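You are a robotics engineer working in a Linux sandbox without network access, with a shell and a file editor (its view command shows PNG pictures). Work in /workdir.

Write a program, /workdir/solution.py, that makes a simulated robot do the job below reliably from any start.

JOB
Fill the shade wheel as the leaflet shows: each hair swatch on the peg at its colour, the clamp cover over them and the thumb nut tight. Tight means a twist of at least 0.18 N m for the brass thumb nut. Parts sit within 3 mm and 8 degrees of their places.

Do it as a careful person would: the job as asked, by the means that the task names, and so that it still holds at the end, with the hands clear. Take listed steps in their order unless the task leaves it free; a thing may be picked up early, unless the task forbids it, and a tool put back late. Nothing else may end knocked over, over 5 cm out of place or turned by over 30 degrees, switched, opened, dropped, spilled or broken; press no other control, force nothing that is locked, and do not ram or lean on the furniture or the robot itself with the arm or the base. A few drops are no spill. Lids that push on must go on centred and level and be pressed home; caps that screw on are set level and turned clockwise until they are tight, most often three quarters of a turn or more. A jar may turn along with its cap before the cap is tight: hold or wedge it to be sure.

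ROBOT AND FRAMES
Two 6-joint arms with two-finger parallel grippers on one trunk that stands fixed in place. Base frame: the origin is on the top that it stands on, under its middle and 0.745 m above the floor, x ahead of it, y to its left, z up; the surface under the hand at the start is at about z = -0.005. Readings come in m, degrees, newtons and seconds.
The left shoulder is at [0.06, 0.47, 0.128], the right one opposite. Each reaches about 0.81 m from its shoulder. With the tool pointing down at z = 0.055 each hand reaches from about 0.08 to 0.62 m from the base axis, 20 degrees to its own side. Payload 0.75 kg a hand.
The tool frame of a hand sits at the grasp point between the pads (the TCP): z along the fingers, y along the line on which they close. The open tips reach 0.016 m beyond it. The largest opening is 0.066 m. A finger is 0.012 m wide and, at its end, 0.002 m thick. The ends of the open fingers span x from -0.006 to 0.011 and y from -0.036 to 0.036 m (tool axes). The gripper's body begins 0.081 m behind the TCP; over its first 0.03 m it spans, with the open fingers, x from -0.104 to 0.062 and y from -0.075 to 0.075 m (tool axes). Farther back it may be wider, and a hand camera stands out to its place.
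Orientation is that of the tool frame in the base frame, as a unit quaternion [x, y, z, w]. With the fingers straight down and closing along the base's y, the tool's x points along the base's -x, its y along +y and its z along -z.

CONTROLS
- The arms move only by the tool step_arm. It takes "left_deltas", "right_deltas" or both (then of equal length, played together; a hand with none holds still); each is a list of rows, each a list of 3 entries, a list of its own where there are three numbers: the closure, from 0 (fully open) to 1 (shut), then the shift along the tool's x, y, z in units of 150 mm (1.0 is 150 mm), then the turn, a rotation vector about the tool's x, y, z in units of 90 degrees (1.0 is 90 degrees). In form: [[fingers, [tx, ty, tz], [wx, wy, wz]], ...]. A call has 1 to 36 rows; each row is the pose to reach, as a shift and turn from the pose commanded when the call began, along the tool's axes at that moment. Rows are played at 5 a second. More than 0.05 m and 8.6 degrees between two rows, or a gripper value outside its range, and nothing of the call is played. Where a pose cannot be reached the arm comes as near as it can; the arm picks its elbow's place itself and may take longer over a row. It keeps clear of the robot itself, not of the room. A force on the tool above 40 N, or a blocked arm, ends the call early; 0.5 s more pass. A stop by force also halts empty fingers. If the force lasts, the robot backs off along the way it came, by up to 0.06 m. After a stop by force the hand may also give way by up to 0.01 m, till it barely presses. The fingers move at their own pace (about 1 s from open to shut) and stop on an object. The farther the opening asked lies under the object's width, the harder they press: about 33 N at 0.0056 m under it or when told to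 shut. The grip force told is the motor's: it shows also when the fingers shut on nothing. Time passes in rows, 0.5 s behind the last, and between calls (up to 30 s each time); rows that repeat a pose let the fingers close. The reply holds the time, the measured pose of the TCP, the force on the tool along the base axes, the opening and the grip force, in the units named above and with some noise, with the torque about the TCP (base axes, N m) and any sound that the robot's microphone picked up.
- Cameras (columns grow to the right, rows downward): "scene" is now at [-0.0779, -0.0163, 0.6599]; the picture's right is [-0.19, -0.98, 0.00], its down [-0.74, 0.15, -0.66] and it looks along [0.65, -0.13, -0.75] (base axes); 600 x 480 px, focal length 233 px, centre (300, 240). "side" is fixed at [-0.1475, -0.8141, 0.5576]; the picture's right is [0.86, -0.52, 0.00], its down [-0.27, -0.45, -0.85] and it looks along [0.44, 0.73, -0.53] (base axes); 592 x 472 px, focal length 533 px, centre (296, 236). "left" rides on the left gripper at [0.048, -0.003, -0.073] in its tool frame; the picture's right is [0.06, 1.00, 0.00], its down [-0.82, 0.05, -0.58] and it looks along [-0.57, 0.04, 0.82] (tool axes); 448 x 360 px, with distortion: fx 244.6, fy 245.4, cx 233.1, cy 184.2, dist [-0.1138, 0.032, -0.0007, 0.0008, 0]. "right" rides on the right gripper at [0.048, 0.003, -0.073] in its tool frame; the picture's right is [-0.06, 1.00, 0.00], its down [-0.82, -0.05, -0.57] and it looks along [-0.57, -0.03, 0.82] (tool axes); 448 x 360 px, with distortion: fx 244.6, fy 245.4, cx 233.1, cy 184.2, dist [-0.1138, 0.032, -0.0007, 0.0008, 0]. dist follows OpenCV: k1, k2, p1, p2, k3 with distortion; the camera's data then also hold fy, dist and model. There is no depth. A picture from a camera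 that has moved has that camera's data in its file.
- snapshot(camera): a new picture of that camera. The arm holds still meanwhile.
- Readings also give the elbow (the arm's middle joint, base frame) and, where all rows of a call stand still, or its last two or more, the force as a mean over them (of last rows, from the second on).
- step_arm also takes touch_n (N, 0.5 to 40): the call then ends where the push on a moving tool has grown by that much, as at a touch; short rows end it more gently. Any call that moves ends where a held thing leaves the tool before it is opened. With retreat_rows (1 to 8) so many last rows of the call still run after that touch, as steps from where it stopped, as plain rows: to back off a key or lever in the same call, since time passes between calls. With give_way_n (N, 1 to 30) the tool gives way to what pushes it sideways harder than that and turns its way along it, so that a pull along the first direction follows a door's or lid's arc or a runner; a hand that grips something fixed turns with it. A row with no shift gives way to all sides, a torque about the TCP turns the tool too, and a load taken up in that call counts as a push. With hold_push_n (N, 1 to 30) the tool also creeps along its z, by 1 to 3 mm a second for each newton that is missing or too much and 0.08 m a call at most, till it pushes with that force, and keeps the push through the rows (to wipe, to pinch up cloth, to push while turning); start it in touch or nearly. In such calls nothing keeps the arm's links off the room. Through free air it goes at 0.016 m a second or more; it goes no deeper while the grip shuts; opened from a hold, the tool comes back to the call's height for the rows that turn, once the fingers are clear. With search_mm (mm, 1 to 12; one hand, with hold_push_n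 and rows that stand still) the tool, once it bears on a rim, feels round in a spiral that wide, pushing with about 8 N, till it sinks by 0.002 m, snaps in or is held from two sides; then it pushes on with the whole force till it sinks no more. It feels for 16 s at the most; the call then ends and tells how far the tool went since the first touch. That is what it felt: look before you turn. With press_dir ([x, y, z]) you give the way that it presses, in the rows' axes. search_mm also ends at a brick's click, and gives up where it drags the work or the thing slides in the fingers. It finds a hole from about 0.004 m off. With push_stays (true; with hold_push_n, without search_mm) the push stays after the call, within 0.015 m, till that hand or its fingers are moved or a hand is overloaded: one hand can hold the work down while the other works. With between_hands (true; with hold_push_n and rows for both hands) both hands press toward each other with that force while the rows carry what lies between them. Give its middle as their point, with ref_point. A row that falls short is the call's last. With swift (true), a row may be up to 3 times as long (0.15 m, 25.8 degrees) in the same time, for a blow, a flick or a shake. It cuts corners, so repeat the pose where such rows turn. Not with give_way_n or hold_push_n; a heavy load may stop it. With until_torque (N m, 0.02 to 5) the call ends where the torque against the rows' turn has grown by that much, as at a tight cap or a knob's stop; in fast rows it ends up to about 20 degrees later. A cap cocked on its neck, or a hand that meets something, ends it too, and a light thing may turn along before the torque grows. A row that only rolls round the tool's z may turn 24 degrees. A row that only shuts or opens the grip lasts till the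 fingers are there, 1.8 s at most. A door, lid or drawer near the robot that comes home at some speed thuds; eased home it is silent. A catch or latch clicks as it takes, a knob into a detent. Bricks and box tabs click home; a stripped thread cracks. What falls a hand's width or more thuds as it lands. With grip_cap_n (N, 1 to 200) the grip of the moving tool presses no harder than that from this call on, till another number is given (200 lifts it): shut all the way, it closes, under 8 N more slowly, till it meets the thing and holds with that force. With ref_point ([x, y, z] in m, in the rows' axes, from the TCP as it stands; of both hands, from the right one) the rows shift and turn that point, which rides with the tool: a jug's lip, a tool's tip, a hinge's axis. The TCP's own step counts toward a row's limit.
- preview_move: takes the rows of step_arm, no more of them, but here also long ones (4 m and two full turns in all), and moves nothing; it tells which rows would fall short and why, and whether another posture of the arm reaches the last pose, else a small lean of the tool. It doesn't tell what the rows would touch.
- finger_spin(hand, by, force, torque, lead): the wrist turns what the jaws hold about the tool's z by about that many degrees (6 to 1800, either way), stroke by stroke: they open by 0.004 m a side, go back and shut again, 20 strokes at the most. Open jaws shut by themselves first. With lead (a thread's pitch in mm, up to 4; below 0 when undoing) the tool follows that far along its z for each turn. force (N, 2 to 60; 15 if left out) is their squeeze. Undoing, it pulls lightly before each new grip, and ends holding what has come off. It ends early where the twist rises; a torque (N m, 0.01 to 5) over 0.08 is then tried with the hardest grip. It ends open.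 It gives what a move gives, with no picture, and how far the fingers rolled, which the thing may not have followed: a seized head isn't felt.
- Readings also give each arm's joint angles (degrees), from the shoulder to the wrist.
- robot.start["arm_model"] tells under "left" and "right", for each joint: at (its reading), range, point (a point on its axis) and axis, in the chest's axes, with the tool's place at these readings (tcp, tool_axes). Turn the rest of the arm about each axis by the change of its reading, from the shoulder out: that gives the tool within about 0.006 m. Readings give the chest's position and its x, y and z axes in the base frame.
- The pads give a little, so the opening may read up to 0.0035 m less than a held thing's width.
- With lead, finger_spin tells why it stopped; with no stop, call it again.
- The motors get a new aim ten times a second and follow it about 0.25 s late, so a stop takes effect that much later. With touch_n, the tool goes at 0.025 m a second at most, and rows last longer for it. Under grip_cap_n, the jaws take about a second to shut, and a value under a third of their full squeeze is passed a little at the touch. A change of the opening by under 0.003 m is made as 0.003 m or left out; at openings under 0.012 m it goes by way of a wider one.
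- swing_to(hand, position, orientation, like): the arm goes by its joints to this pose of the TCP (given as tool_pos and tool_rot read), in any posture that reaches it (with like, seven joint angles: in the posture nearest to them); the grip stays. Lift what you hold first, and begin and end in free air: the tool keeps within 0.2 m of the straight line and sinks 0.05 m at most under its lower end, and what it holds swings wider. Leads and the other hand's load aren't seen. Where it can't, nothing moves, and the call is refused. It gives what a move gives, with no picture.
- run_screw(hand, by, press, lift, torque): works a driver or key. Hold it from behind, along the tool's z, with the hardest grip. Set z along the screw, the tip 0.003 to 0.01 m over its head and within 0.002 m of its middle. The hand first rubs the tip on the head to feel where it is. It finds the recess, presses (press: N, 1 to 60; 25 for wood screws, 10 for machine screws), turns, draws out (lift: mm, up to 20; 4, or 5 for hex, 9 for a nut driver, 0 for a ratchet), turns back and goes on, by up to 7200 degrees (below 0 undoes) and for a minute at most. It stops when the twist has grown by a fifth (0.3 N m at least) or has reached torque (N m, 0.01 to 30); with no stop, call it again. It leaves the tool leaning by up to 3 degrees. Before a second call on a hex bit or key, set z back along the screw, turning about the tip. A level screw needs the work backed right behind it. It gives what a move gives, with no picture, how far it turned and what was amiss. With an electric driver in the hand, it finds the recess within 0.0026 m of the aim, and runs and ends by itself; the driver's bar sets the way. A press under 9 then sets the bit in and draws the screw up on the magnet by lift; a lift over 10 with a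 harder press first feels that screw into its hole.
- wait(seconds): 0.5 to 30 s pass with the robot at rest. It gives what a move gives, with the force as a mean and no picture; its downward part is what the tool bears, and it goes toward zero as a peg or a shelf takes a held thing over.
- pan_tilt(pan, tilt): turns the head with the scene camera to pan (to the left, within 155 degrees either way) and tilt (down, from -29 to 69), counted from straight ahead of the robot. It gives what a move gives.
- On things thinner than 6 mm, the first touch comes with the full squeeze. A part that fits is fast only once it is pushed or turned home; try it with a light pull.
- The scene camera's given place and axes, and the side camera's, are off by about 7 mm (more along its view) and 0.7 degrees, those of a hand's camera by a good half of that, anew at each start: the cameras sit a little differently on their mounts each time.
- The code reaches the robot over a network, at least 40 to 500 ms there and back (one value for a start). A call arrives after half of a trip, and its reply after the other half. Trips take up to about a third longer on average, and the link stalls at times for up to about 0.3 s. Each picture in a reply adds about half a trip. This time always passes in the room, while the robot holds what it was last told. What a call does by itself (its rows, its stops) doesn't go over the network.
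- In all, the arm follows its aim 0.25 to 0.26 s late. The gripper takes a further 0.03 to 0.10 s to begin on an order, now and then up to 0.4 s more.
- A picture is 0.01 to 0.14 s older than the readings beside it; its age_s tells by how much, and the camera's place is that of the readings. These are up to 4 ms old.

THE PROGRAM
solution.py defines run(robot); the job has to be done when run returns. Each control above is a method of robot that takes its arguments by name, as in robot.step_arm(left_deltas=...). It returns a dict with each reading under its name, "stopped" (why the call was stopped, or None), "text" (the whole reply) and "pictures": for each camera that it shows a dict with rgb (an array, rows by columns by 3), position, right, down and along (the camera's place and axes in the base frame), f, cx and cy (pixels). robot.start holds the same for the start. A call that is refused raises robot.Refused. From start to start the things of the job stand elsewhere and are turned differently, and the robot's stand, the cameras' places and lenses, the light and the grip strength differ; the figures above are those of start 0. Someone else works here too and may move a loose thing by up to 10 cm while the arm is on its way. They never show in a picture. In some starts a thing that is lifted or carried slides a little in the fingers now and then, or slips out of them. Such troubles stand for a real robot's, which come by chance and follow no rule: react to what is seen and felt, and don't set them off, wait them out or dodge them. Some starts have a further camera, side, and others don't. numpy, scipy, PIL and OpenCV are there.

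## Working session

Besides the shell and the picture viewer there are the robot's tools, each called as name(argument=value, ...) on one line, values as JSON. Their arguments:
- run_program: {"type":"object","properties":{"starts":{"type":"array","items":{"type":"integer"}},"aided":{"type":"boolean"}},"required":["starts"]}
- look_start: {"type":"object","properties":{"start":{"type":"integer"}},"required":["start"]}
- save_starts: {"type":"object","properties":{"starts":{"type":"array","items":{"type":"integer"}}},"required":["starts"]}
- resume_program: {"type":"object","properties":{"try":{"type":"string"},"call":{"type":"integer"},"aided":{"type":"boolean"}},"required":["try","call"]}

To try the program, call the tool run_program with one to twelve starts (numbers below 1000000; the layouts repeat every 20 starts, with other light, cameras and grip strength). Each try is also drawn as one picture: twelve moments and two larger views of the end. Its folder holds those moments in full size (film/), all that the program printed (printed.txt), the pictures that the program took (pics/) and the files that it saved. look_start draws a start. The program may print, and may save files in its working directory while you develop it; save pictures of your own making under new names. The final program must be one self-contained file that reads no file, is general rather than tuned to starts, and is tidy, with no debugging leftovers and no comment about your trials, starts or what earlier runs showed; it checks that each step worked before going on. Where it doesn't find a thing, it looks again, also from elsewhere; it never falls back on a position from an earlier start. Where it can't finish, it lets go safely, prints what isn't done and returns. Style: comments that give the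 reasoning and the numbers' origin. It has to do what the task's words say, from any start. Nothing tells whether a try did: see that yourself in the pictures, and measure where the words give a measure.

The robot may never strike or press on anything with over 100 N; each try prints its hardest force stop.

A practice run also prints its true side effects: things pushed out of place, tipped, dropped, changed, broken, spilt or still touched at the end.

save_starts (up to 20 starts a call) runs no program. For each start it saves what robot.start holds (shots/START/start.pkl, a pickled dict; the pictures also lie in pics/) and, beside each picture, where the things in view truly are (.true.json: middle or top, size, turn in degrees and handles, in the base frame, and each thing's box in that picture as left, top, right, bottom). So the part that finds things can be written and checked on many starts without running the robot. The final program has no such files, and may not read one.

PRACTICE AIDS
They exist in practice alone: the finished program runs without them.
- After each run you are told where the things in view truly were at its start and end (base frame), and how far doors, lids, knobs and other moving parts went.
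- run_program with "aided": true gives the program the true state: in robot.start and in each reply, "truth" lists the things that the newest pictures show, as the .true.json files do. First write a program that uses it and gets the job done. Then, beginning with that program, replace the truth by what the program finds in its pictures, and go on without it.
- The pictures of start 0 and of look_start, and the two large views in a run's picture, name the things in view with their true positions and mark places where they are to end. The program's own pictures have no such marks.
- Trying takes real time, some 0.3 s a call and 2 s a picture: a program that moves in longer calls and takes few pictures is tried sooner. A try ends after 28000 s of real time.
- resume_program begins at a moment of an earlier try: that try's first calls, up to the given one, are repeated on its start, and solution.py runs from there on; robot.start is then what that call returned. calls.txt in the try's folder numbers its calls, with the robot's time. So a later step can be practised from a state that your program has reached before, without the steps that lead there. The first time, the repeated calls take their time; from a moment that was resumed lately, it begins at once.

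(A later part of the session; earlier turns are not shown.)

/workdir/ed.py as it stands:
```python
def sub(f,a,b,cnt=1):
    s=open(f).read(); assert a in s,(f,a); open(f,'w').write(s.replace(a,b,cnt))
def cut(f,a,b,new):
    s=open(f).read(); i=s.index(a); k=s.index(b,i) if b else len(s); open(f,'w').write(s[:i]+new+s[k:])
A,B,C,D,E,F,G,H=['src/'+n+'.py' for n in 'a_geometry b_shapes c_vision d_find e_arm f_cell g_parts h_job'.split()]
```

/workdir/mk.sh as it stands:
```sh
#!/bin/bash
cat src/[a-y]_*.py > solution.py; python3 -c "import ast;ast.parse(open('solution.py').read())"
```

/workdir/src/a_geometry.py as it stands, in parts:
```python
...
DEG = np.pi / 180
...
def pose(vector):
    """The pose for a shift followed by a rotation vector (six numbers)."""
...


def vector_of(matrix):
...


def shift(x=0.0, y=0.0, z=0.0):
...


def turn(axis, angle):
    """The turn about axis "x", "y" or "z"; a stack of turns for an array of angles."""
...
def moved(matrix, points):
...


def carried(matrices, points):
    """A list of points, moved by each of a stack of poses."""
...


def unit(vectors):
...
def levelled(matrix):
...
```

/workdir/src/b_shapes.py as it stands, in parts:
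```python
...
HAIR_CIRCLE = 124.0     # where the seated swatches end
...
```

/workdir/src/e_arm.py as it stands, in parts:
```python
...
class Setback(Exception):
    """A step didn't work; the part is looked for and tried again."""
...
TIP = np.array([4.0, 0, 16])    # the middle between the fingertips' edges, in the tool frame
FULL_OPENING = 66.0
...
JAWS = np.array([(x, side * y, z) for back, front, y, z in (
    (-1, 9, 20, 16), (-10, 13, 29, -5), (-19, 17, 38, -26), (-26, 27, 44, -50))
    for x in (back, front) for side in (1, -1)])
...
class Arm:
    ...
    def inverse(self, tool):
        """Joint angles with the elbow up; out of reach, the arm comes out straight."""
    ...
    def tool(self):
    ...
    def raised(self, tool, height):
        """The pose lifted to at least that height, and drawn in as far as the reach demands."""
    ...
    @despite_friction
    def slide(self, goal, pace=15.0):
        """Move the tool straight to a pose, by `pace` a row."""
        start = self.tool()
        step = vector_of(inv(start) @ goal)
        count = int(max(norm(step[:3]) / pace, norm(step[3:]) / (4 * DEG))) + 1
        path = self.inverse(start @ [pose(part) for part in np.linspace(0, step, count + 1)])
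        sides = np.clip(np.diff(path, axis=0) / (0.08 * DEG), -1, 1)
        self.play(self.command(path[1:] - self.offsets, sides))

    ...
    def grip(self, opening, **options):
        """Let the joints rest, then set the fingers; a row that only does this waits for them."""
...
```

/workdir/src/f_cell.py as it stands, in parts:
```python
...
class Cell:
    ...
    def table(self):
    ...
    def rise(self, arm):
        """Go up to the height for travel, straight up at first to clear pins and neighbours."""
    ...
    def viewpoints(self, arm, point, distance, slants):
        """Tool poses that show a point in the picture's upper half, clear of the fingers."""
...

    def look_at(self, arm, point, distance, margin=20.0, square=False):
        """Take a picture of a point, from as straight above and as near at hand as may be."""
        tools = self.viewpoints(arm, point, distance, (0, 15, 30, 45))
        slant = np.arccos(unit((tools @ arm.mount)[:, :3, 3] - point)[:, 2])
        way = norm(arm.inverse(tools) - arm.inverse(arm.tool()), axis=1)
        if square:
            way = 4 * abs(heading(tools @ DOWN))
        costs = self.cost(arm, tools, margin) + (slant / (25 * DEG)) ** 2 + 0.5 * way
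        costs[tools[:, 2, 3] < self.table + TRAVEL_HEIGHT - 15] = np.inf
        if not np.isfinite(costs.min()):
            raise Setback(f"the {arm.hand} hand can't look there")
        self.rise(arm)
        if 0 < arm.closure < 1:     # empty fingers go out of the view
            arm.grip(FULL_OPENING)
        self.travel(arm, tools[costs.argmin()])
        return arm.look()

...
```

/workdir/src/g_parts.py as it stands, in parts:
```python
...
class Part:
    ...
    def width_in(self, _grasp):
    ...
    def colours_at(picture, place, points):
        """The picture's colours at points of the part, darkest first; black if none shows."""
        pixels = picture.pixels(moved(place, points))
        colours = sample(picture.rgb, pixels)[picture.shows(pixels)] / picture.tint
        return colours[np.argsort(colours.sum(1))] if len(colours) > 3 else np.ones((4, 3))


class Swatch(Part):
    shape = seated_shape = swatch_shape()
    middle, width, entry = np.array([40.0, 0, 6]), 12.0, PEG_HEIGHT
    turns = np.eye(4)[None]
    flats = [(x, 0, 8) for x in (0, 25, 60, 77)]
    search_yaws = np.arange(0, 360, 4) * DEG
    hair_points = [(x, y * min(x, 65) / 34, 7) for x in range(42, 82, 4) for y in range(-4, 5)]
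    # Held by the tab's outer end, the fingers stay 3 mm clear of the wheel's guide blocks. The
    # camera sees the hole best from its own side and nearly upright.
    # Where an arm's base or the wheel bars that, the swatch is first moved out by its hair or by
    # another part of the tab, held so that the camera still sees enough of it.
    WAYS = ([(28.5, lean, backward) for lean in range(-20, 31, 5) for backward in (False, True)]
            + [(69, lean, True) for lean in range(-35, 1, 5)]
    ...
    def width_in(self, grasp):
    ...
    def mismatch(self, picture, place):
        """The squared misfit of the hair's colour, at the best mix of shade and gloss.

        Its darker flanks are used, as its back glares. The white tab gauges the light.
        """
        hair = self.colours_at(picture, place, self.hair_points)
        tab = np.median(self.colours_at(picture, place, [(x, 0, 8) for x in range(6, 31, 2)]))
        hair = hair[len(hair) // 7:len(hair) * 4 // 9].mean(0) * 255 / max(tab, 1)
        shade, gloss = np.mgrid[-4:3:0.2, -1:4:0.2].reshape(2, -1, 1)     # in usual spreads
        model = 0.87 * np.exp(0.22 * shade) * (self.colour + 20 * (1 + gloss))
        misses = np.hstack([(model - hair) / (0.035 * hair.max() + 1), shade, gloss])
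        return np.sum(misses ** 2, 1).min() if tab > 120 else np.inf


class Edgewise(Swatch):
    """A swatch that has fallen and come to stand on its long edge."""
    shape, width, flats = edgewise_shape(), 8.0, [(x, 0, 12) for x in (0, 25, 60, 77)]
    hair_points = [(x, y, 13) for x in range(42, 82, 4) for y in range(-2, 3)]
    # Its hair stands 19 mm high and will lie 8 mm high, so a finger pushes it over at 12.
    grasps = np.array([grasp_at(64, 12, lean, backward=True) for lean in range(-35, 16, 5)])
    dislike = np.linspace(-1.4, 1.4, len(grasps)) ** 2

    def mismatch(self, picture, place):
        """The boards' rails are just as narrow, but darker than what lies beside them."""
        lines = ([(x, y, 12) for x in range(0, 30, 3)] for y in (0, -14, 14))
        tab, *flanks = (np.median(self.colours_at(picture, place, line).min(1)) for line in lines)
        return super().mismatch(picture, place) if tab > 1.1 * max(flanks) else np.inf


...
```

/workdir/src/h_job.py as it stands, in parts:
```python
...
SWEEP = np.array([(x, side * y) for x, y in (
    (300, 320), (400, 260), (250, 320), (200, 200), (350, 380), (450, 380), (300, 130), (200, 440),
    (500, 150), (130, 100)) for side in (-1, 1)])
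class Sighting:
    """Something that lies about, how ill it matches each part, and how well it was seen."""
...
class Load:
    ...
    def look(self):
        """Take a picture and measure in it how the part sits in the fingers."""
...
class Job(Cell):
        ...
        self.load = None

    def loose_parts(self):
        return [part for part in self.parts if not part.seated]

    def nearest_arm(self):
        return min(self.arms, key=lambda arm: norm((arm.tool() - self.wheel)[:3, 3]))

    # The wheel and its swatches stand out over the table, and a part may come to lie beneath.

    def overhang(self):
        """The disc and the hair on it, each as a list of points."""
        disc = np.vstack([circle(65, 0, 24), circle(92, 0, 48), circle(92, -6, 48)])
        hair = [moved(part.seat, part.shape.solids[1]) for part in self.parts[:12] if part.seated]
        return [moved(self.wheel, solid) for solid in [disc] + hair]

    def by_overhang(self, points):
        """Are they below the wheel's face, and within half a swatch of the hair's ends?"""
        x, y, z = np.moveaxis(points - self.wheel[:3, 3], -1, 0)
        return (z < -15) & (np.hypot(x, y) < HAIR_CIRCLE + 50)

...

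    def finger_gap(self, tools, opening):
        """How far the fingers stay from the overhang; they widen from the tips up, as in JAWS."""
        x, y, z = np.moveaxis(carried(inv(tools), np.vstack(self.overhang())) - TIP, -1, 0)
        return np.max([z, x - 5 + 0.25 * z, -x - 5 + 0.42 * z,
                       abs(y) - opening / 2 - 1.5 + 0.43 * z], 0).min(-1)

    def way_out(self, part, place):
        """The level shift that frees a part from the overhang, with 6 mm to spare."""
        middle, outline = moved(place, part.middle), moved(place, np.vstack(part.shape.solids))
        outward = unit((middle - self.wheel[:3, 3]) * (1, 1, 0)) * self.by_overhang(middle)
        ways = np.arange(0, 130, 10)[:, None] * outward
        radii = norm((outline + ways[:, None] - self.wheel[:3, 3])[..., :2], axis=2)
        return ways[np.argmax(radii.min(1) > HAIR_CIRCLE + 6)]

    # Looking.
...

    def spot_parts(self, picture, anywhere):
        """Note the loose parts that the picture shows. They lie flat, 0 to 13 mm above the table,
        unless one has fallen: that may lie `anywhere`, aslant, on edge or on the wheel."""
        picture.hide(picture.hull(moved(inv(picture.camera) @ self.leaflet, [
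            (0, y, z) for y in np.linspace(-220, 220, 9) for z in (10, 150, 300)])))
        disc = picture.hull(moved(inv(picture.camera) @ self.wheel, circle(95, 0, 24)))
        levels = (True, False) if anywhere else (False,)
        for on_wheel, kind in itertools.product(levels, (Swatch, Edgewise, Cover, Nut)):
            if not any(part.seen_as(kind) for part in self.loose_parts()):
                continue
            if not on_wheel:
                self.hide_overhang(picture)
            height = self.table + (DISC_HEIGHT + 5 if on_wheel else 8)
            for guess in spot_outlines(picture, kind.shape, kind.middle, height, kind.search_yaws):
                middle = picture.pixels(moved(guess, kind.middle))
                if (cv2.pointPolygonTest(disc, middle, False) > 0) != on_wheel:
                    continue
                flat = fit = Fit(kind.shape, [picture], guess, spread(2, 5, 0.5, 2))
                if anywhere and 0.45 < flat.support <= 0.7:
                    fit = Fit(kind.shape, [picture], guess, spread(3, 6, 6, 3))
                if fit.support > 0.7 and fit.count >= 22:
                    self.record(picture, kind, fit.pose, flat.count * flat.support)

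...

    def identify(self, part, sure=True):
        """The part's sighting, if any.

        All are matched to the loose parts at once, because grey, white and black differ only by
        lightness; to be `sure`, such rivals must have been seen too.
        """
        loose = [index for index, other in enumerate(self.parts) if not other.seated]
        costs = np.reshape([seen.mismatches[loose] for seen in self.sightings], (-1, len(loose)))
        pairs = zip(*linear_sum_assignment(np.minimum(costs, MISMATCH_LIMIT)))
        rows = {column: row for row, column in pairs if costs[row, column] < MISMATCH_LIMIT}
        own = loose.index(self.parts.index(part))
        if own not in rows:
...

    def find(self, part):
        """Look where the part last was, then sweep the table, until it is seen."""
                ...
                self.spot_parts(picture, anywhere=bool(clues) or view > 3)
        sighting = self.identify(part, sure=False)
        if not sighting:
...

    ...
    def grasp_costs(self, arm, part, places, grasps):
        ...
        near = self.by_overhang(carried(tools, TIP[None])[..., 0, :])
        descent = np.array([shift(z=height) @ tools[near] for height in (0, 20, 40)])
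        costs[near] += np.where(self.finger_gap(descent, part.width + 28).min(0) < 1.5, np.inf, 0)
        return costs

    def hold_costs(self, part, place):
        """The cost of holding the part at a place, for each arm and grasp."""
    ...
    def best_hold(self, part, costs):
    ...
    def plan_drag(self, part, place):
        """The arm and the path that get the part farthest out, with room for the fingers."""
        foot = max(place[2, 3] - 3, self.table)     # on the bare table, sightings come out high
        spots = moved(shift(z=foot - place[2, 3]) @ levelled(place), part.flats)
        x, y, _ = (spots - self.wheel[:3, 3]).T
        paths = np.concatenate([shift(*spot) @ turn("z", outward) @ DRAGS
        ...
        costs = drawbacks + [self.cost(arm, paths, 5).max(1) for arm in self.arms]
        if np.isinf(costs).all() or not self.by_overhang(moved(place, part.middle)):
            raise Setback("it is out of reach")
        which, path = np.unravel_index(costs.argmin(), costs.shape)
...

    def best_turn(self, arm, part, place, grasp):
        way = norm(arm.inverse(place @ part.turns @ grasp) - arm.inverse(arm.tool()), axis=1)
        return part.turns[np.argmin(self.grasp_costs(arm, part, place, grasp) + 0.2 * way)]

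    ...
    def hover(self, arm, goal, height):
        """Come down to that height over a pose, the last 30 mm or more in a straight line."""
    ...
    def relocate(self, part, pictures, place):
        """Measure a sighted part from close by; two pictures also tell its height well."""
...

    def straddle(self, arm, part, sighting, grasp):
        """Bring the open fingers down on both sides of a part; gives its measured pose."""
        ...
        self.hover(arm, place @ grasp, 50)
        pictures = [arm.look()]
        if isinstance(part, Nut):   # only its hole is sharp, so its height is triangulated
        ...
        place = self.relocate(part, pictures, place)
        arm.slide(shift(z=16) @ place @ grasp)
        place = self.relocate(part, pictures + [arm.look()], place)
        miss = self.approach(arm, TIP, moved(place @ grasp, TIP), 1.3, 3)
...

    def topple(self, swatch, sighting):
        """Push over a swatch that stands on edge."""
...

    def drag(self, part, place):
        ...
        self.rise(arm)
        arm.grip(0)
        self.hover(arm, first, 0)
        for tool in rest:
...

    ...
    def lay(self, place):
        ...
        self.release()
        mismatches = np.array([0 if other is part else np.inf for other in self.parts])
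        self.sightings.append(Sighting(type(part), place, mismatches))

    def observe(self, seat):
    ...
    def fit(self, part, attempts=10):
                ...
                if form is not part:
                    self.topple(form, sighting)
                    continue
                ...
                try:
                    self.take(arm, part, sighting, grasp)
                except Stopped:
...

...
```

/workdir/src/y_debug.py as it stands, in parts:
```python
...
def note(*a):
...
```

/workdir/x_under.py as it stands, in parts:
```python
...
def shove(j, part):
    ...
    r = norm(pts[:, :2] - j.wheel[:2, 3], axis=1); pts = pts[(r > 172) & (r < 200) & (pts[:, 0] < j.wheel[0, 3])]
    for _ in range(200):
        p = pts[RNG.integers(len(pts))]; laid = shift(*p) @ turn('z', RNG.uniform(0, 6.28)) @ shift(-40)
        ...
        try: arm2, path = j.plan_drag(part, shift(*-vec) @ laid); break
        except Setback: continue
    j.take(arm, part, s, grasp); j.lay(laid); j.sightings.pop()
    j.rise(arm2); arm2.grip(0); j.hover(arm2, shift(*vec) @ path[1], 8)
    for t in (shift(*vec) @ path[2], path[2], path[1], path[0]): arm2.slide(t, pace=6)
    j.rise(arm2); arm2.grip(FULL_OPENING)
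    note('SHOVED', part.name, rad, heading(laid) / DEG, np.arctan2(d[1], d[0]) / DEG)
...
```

```bash
cd /workdir && cp -r src src_bak4 && cat > /tmp/e1.py <<'EOF'
from ed import *
# 1
sub(H, '''        """The level shift that frees a part from the overhang, with 6 mm to spare."""
        middle, outline = moved(place, part.middle), moved(place, np.vstack(part.shape.solids))
        outward = unit((middle - self.wheel[:3, 3]) * (1, 1, 0)) * self.by_overhang(middle)
        ways = np.arange(0, 130, 10)[:, None] * outward
        radii = norm((outline + ways[:, None] - self.wheel[:3, 3])[..., :2], axis=2)
        return ways[np.argmax(radii.min(1) > HAIR_CIRCLE + 6)]
''', '''        """The level shift that frees a part from the overhang, with some millimetres to spare."""
        middle, outline = moved(place, part.middle), moved(place, part.shape.elements[:, :3])
        ways = np.arange(0, 130, 10)[:, None] * self.outward(middle) * self.by_overhang(middle)
        radii = norm((outline + ways[:, None] - self.wheel[:3, 3])[..., :2], axis=2)
        return ways[np.argmax(radii.min(1) > HAIR_CIRCLE + 8)]
''')
sub(H, '''    def by_overhang(self, points):''', '''    def outward(self, point):
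        return unit((point - self.wheel[:3, 3]) * (1, 1, 0))

    def by_overhang(self, points):''')
# 2
sub(G, "if len(colours) > 3 else np.ones((4, 3))", "if len(colours) > 3 else np.zeros((4, 3))")
sub(G, '''        hair = hair[len(hair) // 7:len(hair) * 4 // 9].mean(0) * 255 / max(tab, 1)
''', '''        if tab < 120 or not hair.any():
            return np.inf
        hair = hair[len(hair) // 7:len(hair) * 4 // 9].mean(0) * 255 / tab
''')
sub(G, "        return np.sum(misses ** 2, 1).min() if tab > 120 else np.inf\n", "        return np.sum(misses ** 2, 1).min()\n")
# 3
cut(E, '''    def slide(self, goal, pace=15.0):''', '''        sides = np.clip''', '''    def slide(self, *goals, pace=15.0):
        """Move the tool in straight lines through these poses, by `pace` a row."""
        tools = [self.tool()]
        for goal in goals:
            step = vector_of(inv(tools[-1]) @ goal)
            count = int(max(norm(step[:3]) / pace, norm(step[3:]) / (4 * DEG))) + 1
            tools += [tools[-1] @ pose(part) for part in np.linspace(0, step, count + 1)[1:]]
        path = self.inverse(np.array(tools))
''')
sub(G, "flats = [(x, 0, 8) for x in (0, 25, 60, 77)]", "flats = [(x, 0, 8) for x in (2, 25, 58, 72)]")
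sub(G, "[(x, 0, 12) for x in (0, 25, 60, 77)]", "[(x, 0, 12) for x in (2, 25, 58, 72)]")
# 4
cut(F, '''    def look_at(self''', '''        way = norm(''', '''    def look_at(self, arm, point, distance, margin=20.0, square=False, side=0 * Z):
        """Take a picture of a point from as near at hand as may be, and from straight above or
        from that `side` of it (1 is 45 degrees). If `square`, the picture's rows run along y."""
        tools = self.viewpoints(arm, point, distance, (0, 15, 30, 45))
        slant = norm(unit((tools @ arm.mount)[:, :3, 3] - point) - unit(Z + side), axis=1)
''')
cut(H, '''    def find(self, part):''', '''        sighting = self.identify(part, sure=False)''', '''    def search_views(self, part):
        """Where to look, and from which side: round where the part last was, under the overhang if
        that is near there, then all over the table."""
        if part.last_at is not None:
            yield from ((part.last_at[:2] + (x, 0), 0 * Z) for x in (0, 90, -90))
            if norm((part.last_at - self.wheel[:3, 3])[:2]) < 2 * HAIR_CIRCLE:
                for angle in (0, 50, -50):
                    side = moved(turn("z", angle * DEG), self.outward(part.last_at))
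                    yield self.wheel[:2, 3] + HAIR_CIRCLE * side[:2], side
        for _ in SWEEP:
            rounds, index = divmod(self.sweep, len(SWEEP))      # each round from a little aside
            self.sweep += 1
            yield SWEEP[index] + (0, 25, -25)[rounds % 3], 0 * Z

    def find(self, part):
        """Look about until the part is seen."""
        for view, (spot, side) in enumerate([] if self.identify(part) else self.search_views(part)):
            point = np.r_[spot, self.table]
            with suppress(Setback):
                picture = (self.peer(point, side, 240) if side.any()
                           else self.look_at(self.arm_for(point), point, 310, square=True))
                self.spot_parts(picture, anywhere=part.last_at is not None or view > 3)
            if self.identify(part):
                break
''')
sub(H, '''    # The wheel and its swatches stand out''', '''    def arm_for(self, point):
        return min(self.arms, key=lambda arm: norm(point - arm.shoulder))

    # The wheel and its swatches stand out''')
sub(H, '''    def spot_parts(self''', '''    def peer(self, point, side, distance):
        """Look at a point from a side, with the arm on that side."""
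        return self.look_at(self.arm_for(point + distance * side), point, distance, side=side)

    def spot_parts(self''')
# 5
cut(H, '''    def finger_gap(self''', '''    def way_out''', '''    def finger_gap(self, tools, opening):
        """How far the fingers stay from the overhang; they widen from the tips up, as in JAWS."""
        x, y, z = np.moveaxis(carried(inv(tools), np.vstack(self.overhang())) - TIP, -1, 0)
        return np.max([z, x - 5 + 0.25 * z, -x - 5 + 0.42 * z,
                       abs(y) - opening / 2 - 1.5 + 0.43 * z], 0).min(-1)

    def descent_gap(self, tools, part):
        """The same on their way down to a part, as far open as they may then be."""
        descent = np.array([shift(z=height) @ tools for height in (0, 20, 40)])
        return self.finger_gap(descent, part.width + 28).min(0)

''')
sub(H, '''        descent = np.array([shift(z=height) @ tools[near] for height in (0, 20, 40)])
        costs[near] += np.where(self.finger_gap(descent, part.width + 28).min(0) < 1.5, np.inf, 0)
''', '''        gap = self.descent_gap(tools[near], part)
        costs[near] += np.where(gap < 1.5, np.inf, (np.maximum(6 - gap, 0) / 3) ** 2)
''')
cut(H, '''    def straddle(self''', '''        pictures = [arm.look()]''', '''    def straddle(self, arm, part, place, grasp):
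        """Bring the open fingers down on both sides of a part; gives its measured pose."""
        place = place @ self.best_turn(arm, part, place, grasp)
        arm.closure = 1 - (part.width_in(grasp) + 20) / FULL_OPENING
        self.hover(arm, place @ grasp, max(50, self.wheel[2, 3] + 15 - place[2, 3]))
''')
sub(H, '''        arm.slide(shift(z=16) @ place @ grasp)
''', '''        if self.by_overhang(moved(place @ grasp, TIP)):
            if self.descent_gap(place @ grasp, part) < 0:
                self.remember(part, place)
                raise Setback("it has to be taken in another way")
            arm.slide(arm.raised(place @ grasp, arm.tool()[2, 3]))
        arm.slide(shift(z=16) @ place @ grasp)
''')
sub(H, '''        mismatches = np.array([0 if other is part else np.inf for other in self.parts])
        self.sightings.append(Sighting(type(part), place, mismatches))
''', '''        self.remember(part, place)
''')
sub(H, '''    def identify(self''', '''    def remember(self, part, place):
        mismatches = np.array([0 if other.name == part.name else np.inf for other in self.parts])
        self.sightings.append(Sighting(type(part), place, mismatches))

    def identify(self''')
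cut(H, '''    def topple(self''', '''        arm.grip(0)
        held = inv''', '''    def topple(self, swatch, place):
        """Push over a swatch that stands on edge."""
        arm, grasp = self.best_hold(swatch, self.hold_costs(swatch, place))
        self.straddle(arm, swatch, place, grasp)
        arm.slide(arm.tool() @ shift(y=28), pace=6)

    def drag(self, part, place):
        """Draw a part out from under the overhang, the shut fingertips pressing on it."""
        middle = moved(place, part.middle)
        if not self.by_overhang(middle):
            raise Setback("it is out of reach")
        pictures = [self.peer(middle, slope * self.outward(middle), 200) for slope in (0.3, 1)]
        arm, (high, low, *pressing) = self.plan_drag(part, self.relocate(part, pictures, place))
        self.rise(arm)
        arm.grip(0)
        self.hover(arm, high, 0)
        arm.slide(low, pace=6)
        note("  drag", moved(arm.tool(), TIP), np.array(arm.reading[arm.hand + "_contact_force"]))
        arm.slide(*pressing, pace=4)
        note("  drag", moved(arm.tool(), TIP), np.array(arm.reading[arm.hand + "_contact_force"]))
        self.rise(arm)
        arm.grip(FULL_OPENING)

    def take(self, arm, part, place, grasp):
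        place = self.straddle(arm, part, place, grasp)
''')
sub(H, '''        foot = max(place[2, 3] - 3, self.table)     # on the bare table, sightings come out high
        spots = moved(shift(z=foot - place[2, 3]) @ levelled(place), part.flats)
''', '''        spots = moved(place, part.flats)
''')
sub(H, '''        if np.isinf(costs).all() or not self.by_overhang(moved(place, part.middle)):
            raise Setback("it is out of reach")''', '''        if np.isinf(costs).all():
            raise Setback("it lies too far under the wheel")''')
sub(H, "self.topple(form, sighting)", "self.topple(form, sighting.place)")
sub(H, "self.take(arm, part, sighting, grasp)", "self.take(arm, part, sighting.place, grasp)")
X='x_under.py'
sub(X, "        except Setback: continue\n", "        except Setback: continue\n    else:\n        j.sightings.append(s); return\n")
sub(X, "j.take(arm, part, s, grasp)", "j.take(arm, part, s.place, grasp)")
sub(X, "    for t in (shift(*vec) @ path[2], path[2], path[1], path[0]): arm2.slide(t, pace=6)\n", "    arm2.slide(shift(*vec) @ path[2], path[2], pace=5); arm2.slide(path[1], path[0], pace=6)\n")
sub(X, "    for _ in range(200):", "    for _ in range(200 * (len(pts) > 0)):")
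EOF
python3 - < /tmp/e1.py && grep -n "slide(" src/*.py && ./mk.sh && python3 -c "import solution" && cat src/y_debug.py && cat nt.sh
```

```text
src/e_arm.py:192:    def slide(self, *goals, pace=15.0):
src/f_cell.py:42:                arm.slide(arm.raised(tool, tool[2, 3] + 20))
src/f_cell.py:43:            arm.slide(top)
src/h_job.py:340:        arm.slide(arm.raised(goal, goal[2, 3] + height))
src/h_job.py:350:            arm.slide(shift(*miss) @ arm.tool(), pace=6)
src/h_job.py:387:            arm.slide(arm.raised(place @ grasp, arm.tool()[2, 3]))
src/h_job.py:388:        arm.slide(shift(z=16) @ place @ grasp)
src/h_job.py:399:        arm.slide(arm.tool() @ shift(y=28), pace=6)
src/h_job.py:411:        arm.slide(low, pace=6)
src/h_job.py:413:        arm.slide(*pressing, pace=4)
src/h_job.py:428:            arm.slide(shift(z=self.table + 24 - place[2, 3]) @ arm.tool(), pace=6)
src/h_job.py:429:            arm.slide(shift(*way_out) @ arm.tool(), pace=6)
src/h_job.py:436:        load.arm.slide(load.arm.raised(load.arm.tool(), load.arm.tool()[2, 3] + 45))
src/h_job.py:475:                arm.slide(shift(z=part.entry + 8) @ goal @ inv(load.held))
src/h_job.py:485:                arm.slide(shift(z=10) @ arm.tool())
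src/h_job.py:571:            arm.slide(shift(*miss) @ levelled(arm.tool() @ DOWN) @ DOWN)
# ---- development hooks
import pickle, os, time
U = np.array([1, 1, 1, DEG, DEG, DEG])
np.set_printoptions(precision=2, suppress=True, linewidth=200, floatmode='fixed')
DBG = dict(n=0, t=0, k=0, out='.', draw=1)
def note(*a):
    s = ' '.join('%.2f' % x if isinstance(x, (float, np.floating)) else str(x) for x in a)
    with open(DBG['out'] + '/notes.txt', 'a') as f: f.write('[%d %.0fs] %s\n' % (DBG['n'], DBG['t'], s))
def drawn(picture, *fits, k=3):
    im = cv2.resize(picture.rgb.astype(np.uint8), None, fx=k, fy=k, interpolation=cv2.INTER_CUBIC)
    for fit, col in zip(fits, [(0, 200, 0), (255, 0, 255), (0, 0, 255)] * 9):
        tc = [t for p, t in fit.views if p is picture]
        for uv in visible_edges(picture, fit.shape, (tc[0] if tc else inv(picture.camera)) @ fit.pose)[0]:
            cv2.circle(im, tuple(np.round(((uv + .5) * k - .5) * 8).astype(int)), 12, col, -1, cv2.LINE_AA, 3)
    return im
def show(name, picture, *fits):
    if DBG.get('draw'):
        os.makedirs(DBG['out'] + '/dbg', exist_ok=True)
        cv2.imwrite(DBG['out'] + '/dbg/%04d_%s.jpg' % (DBG['n'], name), drawn(picture, *fits)[..., ::-1])
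class Logged:
    def __init__(s, robot):
        s.r = robot; s.start = robot.start; s.Refused = robot.Refused; s.f = open('log.pkl', 'wb'); s.truth = {}
        pickle.dump(('start', {}, dict(robot.start)), s.f); s.t(robot.start)
    def t(s, r):
        for t in r.get('truth') or []: s.truth[t['name']] = t
    def __getattr__(s, name):
        def call(**k):
            try: r = getattr(s.r, name)(**k)
            except s.Refused as e:
                pickle.dump((name, k, str(e)), s.f); note('REFUSED', name, e); raise
            DBG['n'] += 1; DBG['t'] = r.get('time_s', DBG['t']); s.t(r)
            pickle.dump((name, k, dict(r)), s.f); s.f.flush()
            return r
        return call
def save_state(j):
    L = j.load
    pickle.dump(dict(arms=[{k: v for k, v in a.__dict__.items() if k not in ('robot', 'reading')} | dict(reading={k: v for k, v in dict(a.reading).items() if k != 'pictures'}) for a in j.arms], seated=[p.seated for p in j.parts], sight=[s.__dict__ | dict(kind=None) for s in j.sightings],
        load=L and (j.arms.index(L.arm), j.parts.index(L.part), L.held, L.origin), n=DBG['n'],
        rest={k: v for k, v in j.__dict__.items() if k not in ('robot', 'arms', 'parts', 'standing', 'sightings', 'load')}), open(DBG['out'] + '/state%d.pkl' % DBG['n'], 'wb'))
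def load_state(j, f):
    d = pickle.loads(f) if isinstance(f, bytes) else pickle.load(open(f, 'rb')); j.__dict__.update(d['rest']); DBG['n'] = d['n']
    for a, s in zip(j.arms, d['arms']): a.__dict__.update(s)
    for p, s in zip(j.parts, d['seated']): p.seated = s
    j.sightings = [Sighting(**s | dict(kind=None)) for s in d['sight']]; L = d['load']
    j.load = L and Load(j.arms[L[0]], j.parts[L[1]], L[2], L[3])
DBG['hook'] = lambda j: None
awk -v a=$2 -v b=$3 '{n=substr($1,2)+0; if(n>=a&&n<=b)print substr($0,1,170)}' runs/$1/notes.txt
```

```bash
cd /workdir && ./mk.sh && (echo "SEED=1"; cat x_under.py) >> solution.py && python3 -c "import solution"
```

```text
(no output)
```

run_program(starts=[13060,14061,15062,16063])

```text
start 13060: the program ran to its end; ended at 1281 s after 864 calls; force stops 0; side effects: none; picture: runs/047_start13060/film.png
truly, at the start (base frame, m): shade wheel stand middle [0.273, -0.068, 0.035], turned 86.0 degrees; red hair swatch middle [0.265, -0.307, 0.013], turned -7.0 degrees; orange hair swatch middle [0.247, -0.456, 0.013], turned -7.0 degrees; yellow hair swatch middle [0.29, 0.218, 0.013], turned -4.0 degrees; green hair swatch middle [0.242, -0.506, 0.013], turned -7.0 degrees; teal hair swatch middle [0.3, 0.368, 0.013], turned -4.0 degrees; blue hair swatch middle [0.284, 0.119, 0.013], turned -4.0 degrees; purple hair swatch middle [0.259, -0.357, 0.013], turned -7.0 degrees; pink hair swatch middle [0.293, 0.268, 0.013], turned -4.0 degrees; white hair swatch middle [0.27, -0.258, 0.013], turned -7.0 degrees; grey hair swatch middle [0.253, -0.407, 0.013], turned -7.0 degrees; brown hair swatch middle [0.296, 0.318, 0.013], turned -4.0 degrees; black hair swatch middle [0.287, 0.169,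 0.013], turned -4.0 degrees; clamp cover middle [0.407, 0.176, 0.01], turned -94.0 degrees; brass thumb nut middle [0.381, -0.336, 0.01], turned -97.0 degrees; cream parts board middle [0.345, 0.24, 0.002], turned -94.0 degrees
truly, at the end (base frame, m): shade wheel stand middle [0.273, -0.07, 0.035], turned 84.0 degrees; red hair swatch middle [0.197, -0.062, 0.044], turned 174.0 degrees; orange hair swatch middle [0.211, -0.025, 0.044], turned 144.0 degrees; yellow hair swatch middle [0.242, 0.001, 0.044], turned 114.0 degrees; green hair swatch middle [0.282, 0.007, 0.044], turned 84.0 degrees; teal hair swatch middle [0.318, -0.008, 0.044], turned 54.0 degrees; blue hair swatch middle [0.343, -0.039, 0.044], turned 23.0 degrees; purple hair swatch middle [0.35, -0.078, 0.044], turned -6.0 degrees; pink hair swatch middle [0.335, -0.116, 0.044], turned -36.0 degrees; white hair swatch middle [0.304, -0.14, 0.044], turned -66.0 degrees; grey hair swatch middle [0.265, -0.146, 0.044], turned -96.0 degrees; brown hair swatch middle [0.228, -0.132, 0.044], turned -127.0 degrees; black hair swatch middle [0.203, -0.1, 0.044], turned -156.0 degrees; clamp cover middle [0.272, -0.07, 0.056], turned -11.0 degrees; brass thumb nut middle [0.273, -0.07, 0.072], turned -85.0 degrees; green parts board middle [0.309, -0.388, 0.002], turned -97.0 degrees
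shoved teal swatch 136 call 165
rig it isn't where it was
shoved purple swatch 102 call 298
shoved pink swatch 133 call 373
shoved white swatch 143 call 452
shoved grey swatch 103 call 513
shoved brown swatch 121 call 592
shoved black swatch 98 call 669
Done: the wheel is filled and clamped tight.

start 14061: the program ran to its end; ended at 1209 s after 924 calls; force stops 0; side effects: none; picture: runs/047_start14061/film.png
truly, at the start (base frame, m): shade wheel stand middle [0.352, -0.015, 0.029], turned 104.0 degrees; red hair swatch middle [0.276, -0.224, 0.007], turned -11.0 degrees; orange hair swatch middle [0.248, -0.372, 0.007], turned -11.0 degrees; yellow hair swatch middle [0.319, 0.262, 0.007], turned -6.0 degrees; green hair swatch middle [0.238, -0.421, 0.007], turned -11.0 degrees; teal hair swatch middle [0.335, 0.411, 0.007], turned -6.0 degrees; blue hair swatch middle [0.308, 0.162, 0.007], turned -6.0 degrees; purple hair swatch middle [0.266, -0.273, 0.007], turned -11.0 degrees; pink hair swatch middle [0.324, 0.311, 0.007], turned -6.0 degrees; white hair swatch middle [0.285, -0.175, 0.007], turned -11.0 degrees; grey hair swatch middle [0.257, -0.322, 0.007], turned -11.0 degrees; brown hair swatch middle [0.33, 0.361, 0.007], turned -6.0 degrees; black hair swatch middle [0.313, 0.212, 0.007], turned -6.0 degrees; clamp cover middle [0.419, 0.183, 0.004], turned -6.0 degrees; brass thumb nut middle [0.38, -0.24, 0.004], turned -65.0 degrees; cream parts board middle [0.374, 0.281, -0.003], turned -96.0 degrees
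truly, at the end (base frame, m): shade wheel stand middle [0.405, 0.01, 0.029], turned 104.0 degrees; red hair swatch middle [0.331, -0.01, 0.038], turned -166.0 degrees; orange hair swatch middle [0.332, 0.031, 0.038], turned 164.0 degrees; yellow hair swatch middle [0.351, 0.065, 0.038], turned 134.0 degrees; green hair swatch middle [0.387, 0.085, 0.038], turned 104.0 degrees; teal hair swatch middle [0.427, 0.084, 0.038], turned 74.0 degrees; blue hair swatch middle [0.461, 0.064, 0.038], turned 44.0 degrees; purple hair swatch middle [0.48, 0.029, 0.038], turned 15.0 degrees; pink hair swatch middle [0.48, -0.011, 0.038], turned -16.0 degrees; white hair swatch middle [0.459, -0.046, 0.038], turned -46.0 degrees; grey hair swatch middle [0.424, -0.065, 0.038], turned -76.0 degrees; brown hair swatch middle [0.384, -0.064, 0.038], turned -106.0 degrees; black hair swatch middle [0.292, 0.021, -0.006], turned 78.0 degrees; clamp cover middle [0.419, 0.183, 0.004], turned -6.0 degrees; brass thumb nut middle [0.38, -0.24, 0.004], turned -65.0 degrees; green parts board middle [0.314, -0.308, -0.003], turned -101.0 degrees
shoved teal swatch 102 call 230
shoved blue swatch 111 call 315
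shoved purple swatch 115 call 397
shoved pink swatch 96 call 475
shoved white swatch 111 call 558
shoved grey swatch 110 call 642
grey swatch: the right hand can't look there
grey swatch: the right hand can't look there
grey swatch: the right hand can't look there
grey swatch: the right hand can't look there
grey swatch: the right hand can't look there
shoved brown swatch 115 call 691
shoved black swatch 108 call 772
black swatch: the left hand can't look there
black swatch: the left hand can't look there
black swatch: the left hand can't look there
black swatch: the left hand can't look there
black swatch: the left hand can't look there
grey swatch: the right hand can't look there
grey swatch: it has to be taken in another way
grey swatch: the right hand can't look there
grey swatch: it has to be taken in another way
grey swatch: the right hand can't look there
black swatch: the left hand can't look there
black swatch: the left hand can't look there
black swatch: the left hand can't look there
black swatch: the left hand can't look there
black swatch: the left hand can't look there
grey swatch: it has to be taken in another way
grey swatch: the right hand can't look there
black swatch: the left hand can't look there
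black swatch: the left hand can't look there
black swatch: the left hand can't look there
black swatch: the left hand can't look there
black swatch: the left hand can't look there
black swatch: the left hand can't look there
black swatch: the left hand can't look there
black swatch: the left hand can't look there
black swatch: the left hand can't look there
black swatch: the left hand can't look there
Giving up: not all swatches are on their pegs
Not done: the black swatch isn't in its place; the clamp cover isn't in its place; the thumb nut isn't in its place; the thumb nut isn't tight

start 15062: the program ran to its end; ended at 1266 s after 795 calls; force stops 0; side effects: none; picture: runs/047_start15062/film.png
truly, at the start (base frame, m): shade wheel stand middle [0.261, -0.065, 0.039], turned 67.0 degrees; red hair swatch middle [0.258, -0.277, 0.017], turned -2.0 degrees; orange hair swatch middle [0.254, -0.427, 0.017], turned -2.0 degrees; yellow hair swatch middle [0.302, 0.23, 0.017], turned -11.0 degrees; green hair swatch middle [0.252, -0.476, 0.017], turned -2.0 degrees; teal hair swatch middle [0.331, 0.377, 0.017], turned -11.0 degrees; blue hair swatch middle [0.283, 0.132, 0.017], turned -11.0 degrees; purple hair swatch middle [0.257, -0.327, 0.017], turned -2.0 degrees; pink hair swatch middle [0.312, 0.279, 0.017], turned -11.0 degrees; white hair swatch middle [0.26, -0.227, 0.017], turned -2.0 degrees; grey hair swatch middle [0.255, -0.377, 0.017], turned -2.0 degrees; brown hair swatch middle [0.322, 0.328, 0.017], turned -11.0 degrees; black hair swatch middle [0.293, 0.181, 0.017], turned -11.0 degrees; clamp cover middle [0.413, 0.173, 0.014], turned -101.0 degrees; brass thumb nut middle [0.392, -0.3, 0.014], turned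 -117.0 degrees; cream parts board middle [0.359, 0.244, 0.006], turned -101.0 degrees
truly, at the end (base frame, m): shade wheel stand middle [0.261, -0.065, 0.039], turned 67.0 degrees; red hair swatch middle [0.19, -0.035, 0.048], turned 157.0 degrees; orange hair swatch middle [0.215, -0.004, 0.048], turned 127.0 degrees; yellow hair swatch middle [0.253, 0.012, 0.048], turned 96.0 degrees; green hair swatch middle [0.292, 0.005, 0.048], turned 67.0 degrees; teal hair swatch middle [0.324, -0.019, 0.048], turned 36.0 degrees; blue hair swatch middle [0.338, -0.057, 0.048], turned 6.0 degrees; purple hair swatch middle [0.333, -0.096, 0.048], turned -23.0 degrees; pink hair swatch middle [0.307, -0.127, 0.048], turned -53.0 degrees; white hair swatch middle [0.197, -0.081, 0.004], turned 113.0 degrees; grey hair swatch middle [0.231, -0.136, 0.048], turned -113.0 degrees; brown hair swatch middle [0.2, -0.111, 0.048], turned -143.0 degrees; black hair swatch middle [0.179, 0.022, 0.004], turned -9.0 degrees; clamp cover middle [0.413, 0.173, 0.014], turned -101.0 degrees; brass thumb nut middle [0.392, -0.3, 0.014], turned -117.0 degrees; green parts board middle [0.309, -0.353, 0.006], turned -92.0 degrees
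shoved teal swatch 116 call 181
shoved blue swatch 115 call 292
shoved purple swatch 133 call 373
shoved pink swatch 110 call 433
shoved white swatch 102 call 518
white swatch: it is out of reach
white swatch: it is out of reach
white swatch: it is out of reach
white swatch: it is out of reach
white swatch: it is out of reach
shoved grey swatch 108 call 549
shoved brown swatch 122 call 628
shoved black swatch 121 call 712
black swatch: the left hand can't look there
black swatch: the left hand can't look there
black swatch: the left hand can't look there
black swatch: the left hand can't look there
black swatch: the left hand can't look there
white swatch: it is out of reach
white swatch: it is out of reach
white swatch: it isn't where it was
white swatch: it isn't where it was
white swatch: it isn't where it was
black swatch: the left hand can't look there
black swatch: the left hand can't look there
black swatch: the left hand can't look there
black swatch: the left hand can't look there
black swatch: the left hand can't look there
white swatch: it isn't where it was
white swatch: it is out of reach
white swatch: it is out of reach
white swatch: it is out of reach
white swatch: it is out of reach
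black swatch: the left hand can't look there
black swatch: the left hand can't look there
black swatch: the left hand can't look there
black swatch: the left hand can't look there
black swatch: the left hand can't look there
white swatch: it is out of reach
white swatch: it is out of reach
white swatch: it is out of reach
white swatch: it is out of reach
white swatch: it is out of reach
black swatch: the left hand can't look there
black swatch: the left hand can't look there
black swatch: the left hand can't look there
black swatch: the left hand can't look there
black swatch: the left hand can't look there
Giving up: not all swatches are on their pegs
Not done: the white swatch isn't in its place; the black swatch isn't in its place; the clamp cover isn't in its place; the thumb nut isn't in its place; the thumb nut isn't tight

start 16063: the program ran to its end; ended at 1237 s after 850 calls; force stops 0; side effects: none; picture: runs/047_start16063/film.png
truly, at the start (base frame, m): shade wheel stand middle [0.309, -0.119, 0.033], turned -176.0 degrees; red hair swatch middle [0.261, -0.309, 0.011], turned -5.0 degrees; orange hair swatch middle [0.248, -0.458, 0.011], turned -5.0 degrees; yellow hair swatch middle [0.302, 0.217, 0.011], turned -13.0 degrees; green hair swatch middle [0.244, -0.508, 0.011], turned -5.0 degrees; teal hair swatch middle [0.334, 0.364, 0.011], turned -13.0 degrees; blue hair swatch middle [0.28, 0.12, 0.011], turned -13.0 degrees; purple hair swatch middle [0.256, -0.358, 0.011], turned -5.0 degrees; pink hair swatch middle [0.312, 0.266, 0.011], turned -13.0 degrees; white hair swatch middle [0.265, -0.259, 0.011], turned -5.0 degrees; grey hair swatch middle [0.252, -0.408, 0.011], turned -5.0 degrees; brown hair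 swatch middle [0.323, 0.315, 0.011], turned -13.0 degrees; black hair swatch middle [0.291, 0.169, 0.011], turned -13.0 degrees; clamp cover middle [0.415, 0.119, 0.008], turned -126.0 degrees; brass thumb nut middle [0.397, -0.292, 0.008], turned 34.0 degrees; cream parts board middle [0.359, 0.23, 0.0], turned -103.0 degrees
truly, at the end (base frame, m): shade wheel stand middle [0.309, -0.119, 0.033], turned -176.0 degrees; red hair swatch middle [0.314, -0.196, 0.042], turned -86.0 degrees; orange hair swatch middle [0.275, -0.188, 0.042], turned -116.0 degrees; yellow hair swatch middle [0.245, -0.161, 0.042], turned -146.0 degrees; green hair swatch middle [0.232, -0.124, 0.042], turned -176.0 degrees; teal hair swatch middle [0.24, -0.085, 0.042], turned 154.0 degrees; blue hair swatch middle [0.266, -0.054, 0.042], turned 124.0 degrees; purple hair swatch middle [0.303, -0.041, 0.042], turned 94.0 degrees; pink hair swatch middle [0.343, -0.05, 0.042], turned 63.0 degrees; white hair swatch middle [0.23, -0.085, -0.002], turned -149.0 degrees; grey hair swatch middle [0.386, -0.114, 0.042], turned 4.0 degrees; brown hair swatch middle [0.378, -0.152, 0.042], turned -26.0 degrees; black hair swatch middle [0.352, -0.182, 0.042], turned -56.0 degrees; clamp cover middle [0.415, 0.119, 0.008], turned -126.0 degrees; brass thumb nut middle [0.397, -0.292, 0.008], turned 34.0 degrees; green parts board middle [0.307, -0.388, 0.0], turned -95.0 degrees
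shoved teal swatch 102 call 190
shoved blue swatch 96 call 264
shoved purple swatch 122 call 324
shoved pink swatch 110 call 410
shoved white swatch 109 call 494
white swatch: the right hand can't look there
white swatch: it isn't where it was
white swatch: it isn't where it was
white swatch: the right hand can't look there
white swatch: the right hand can't look there
shoved grey swatch 131 call 558
shoved brown swatch 109 call 622
brown swatch: it isn't where it was
shoved black swatch 121 call 734
black swatch: the right hand can't look there
white swatch: it isn't where it was
white swatch: it isn't where it was
white swatch: it is out of reach
white swatch: it is out of reach
white swatch: it is out of reach
white swatch: it is out of reach
white swatch: it is out of reach
white swatch: it is out of reach
white swatch: it is out of reach
white swatch: it is out of reach
white swatch: it is out of reach
white swatch: it is out of reach
white swatch: it is out of reach
white swatch: it is out of reach
white swatch: it is out of reach
Giving up: not all swatches are on their pegs
Not done: the white swatch isn't in its place; the clamp cover isn't in its place; the thumb nut isn't in its place; the thumb nut isn't tight
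```

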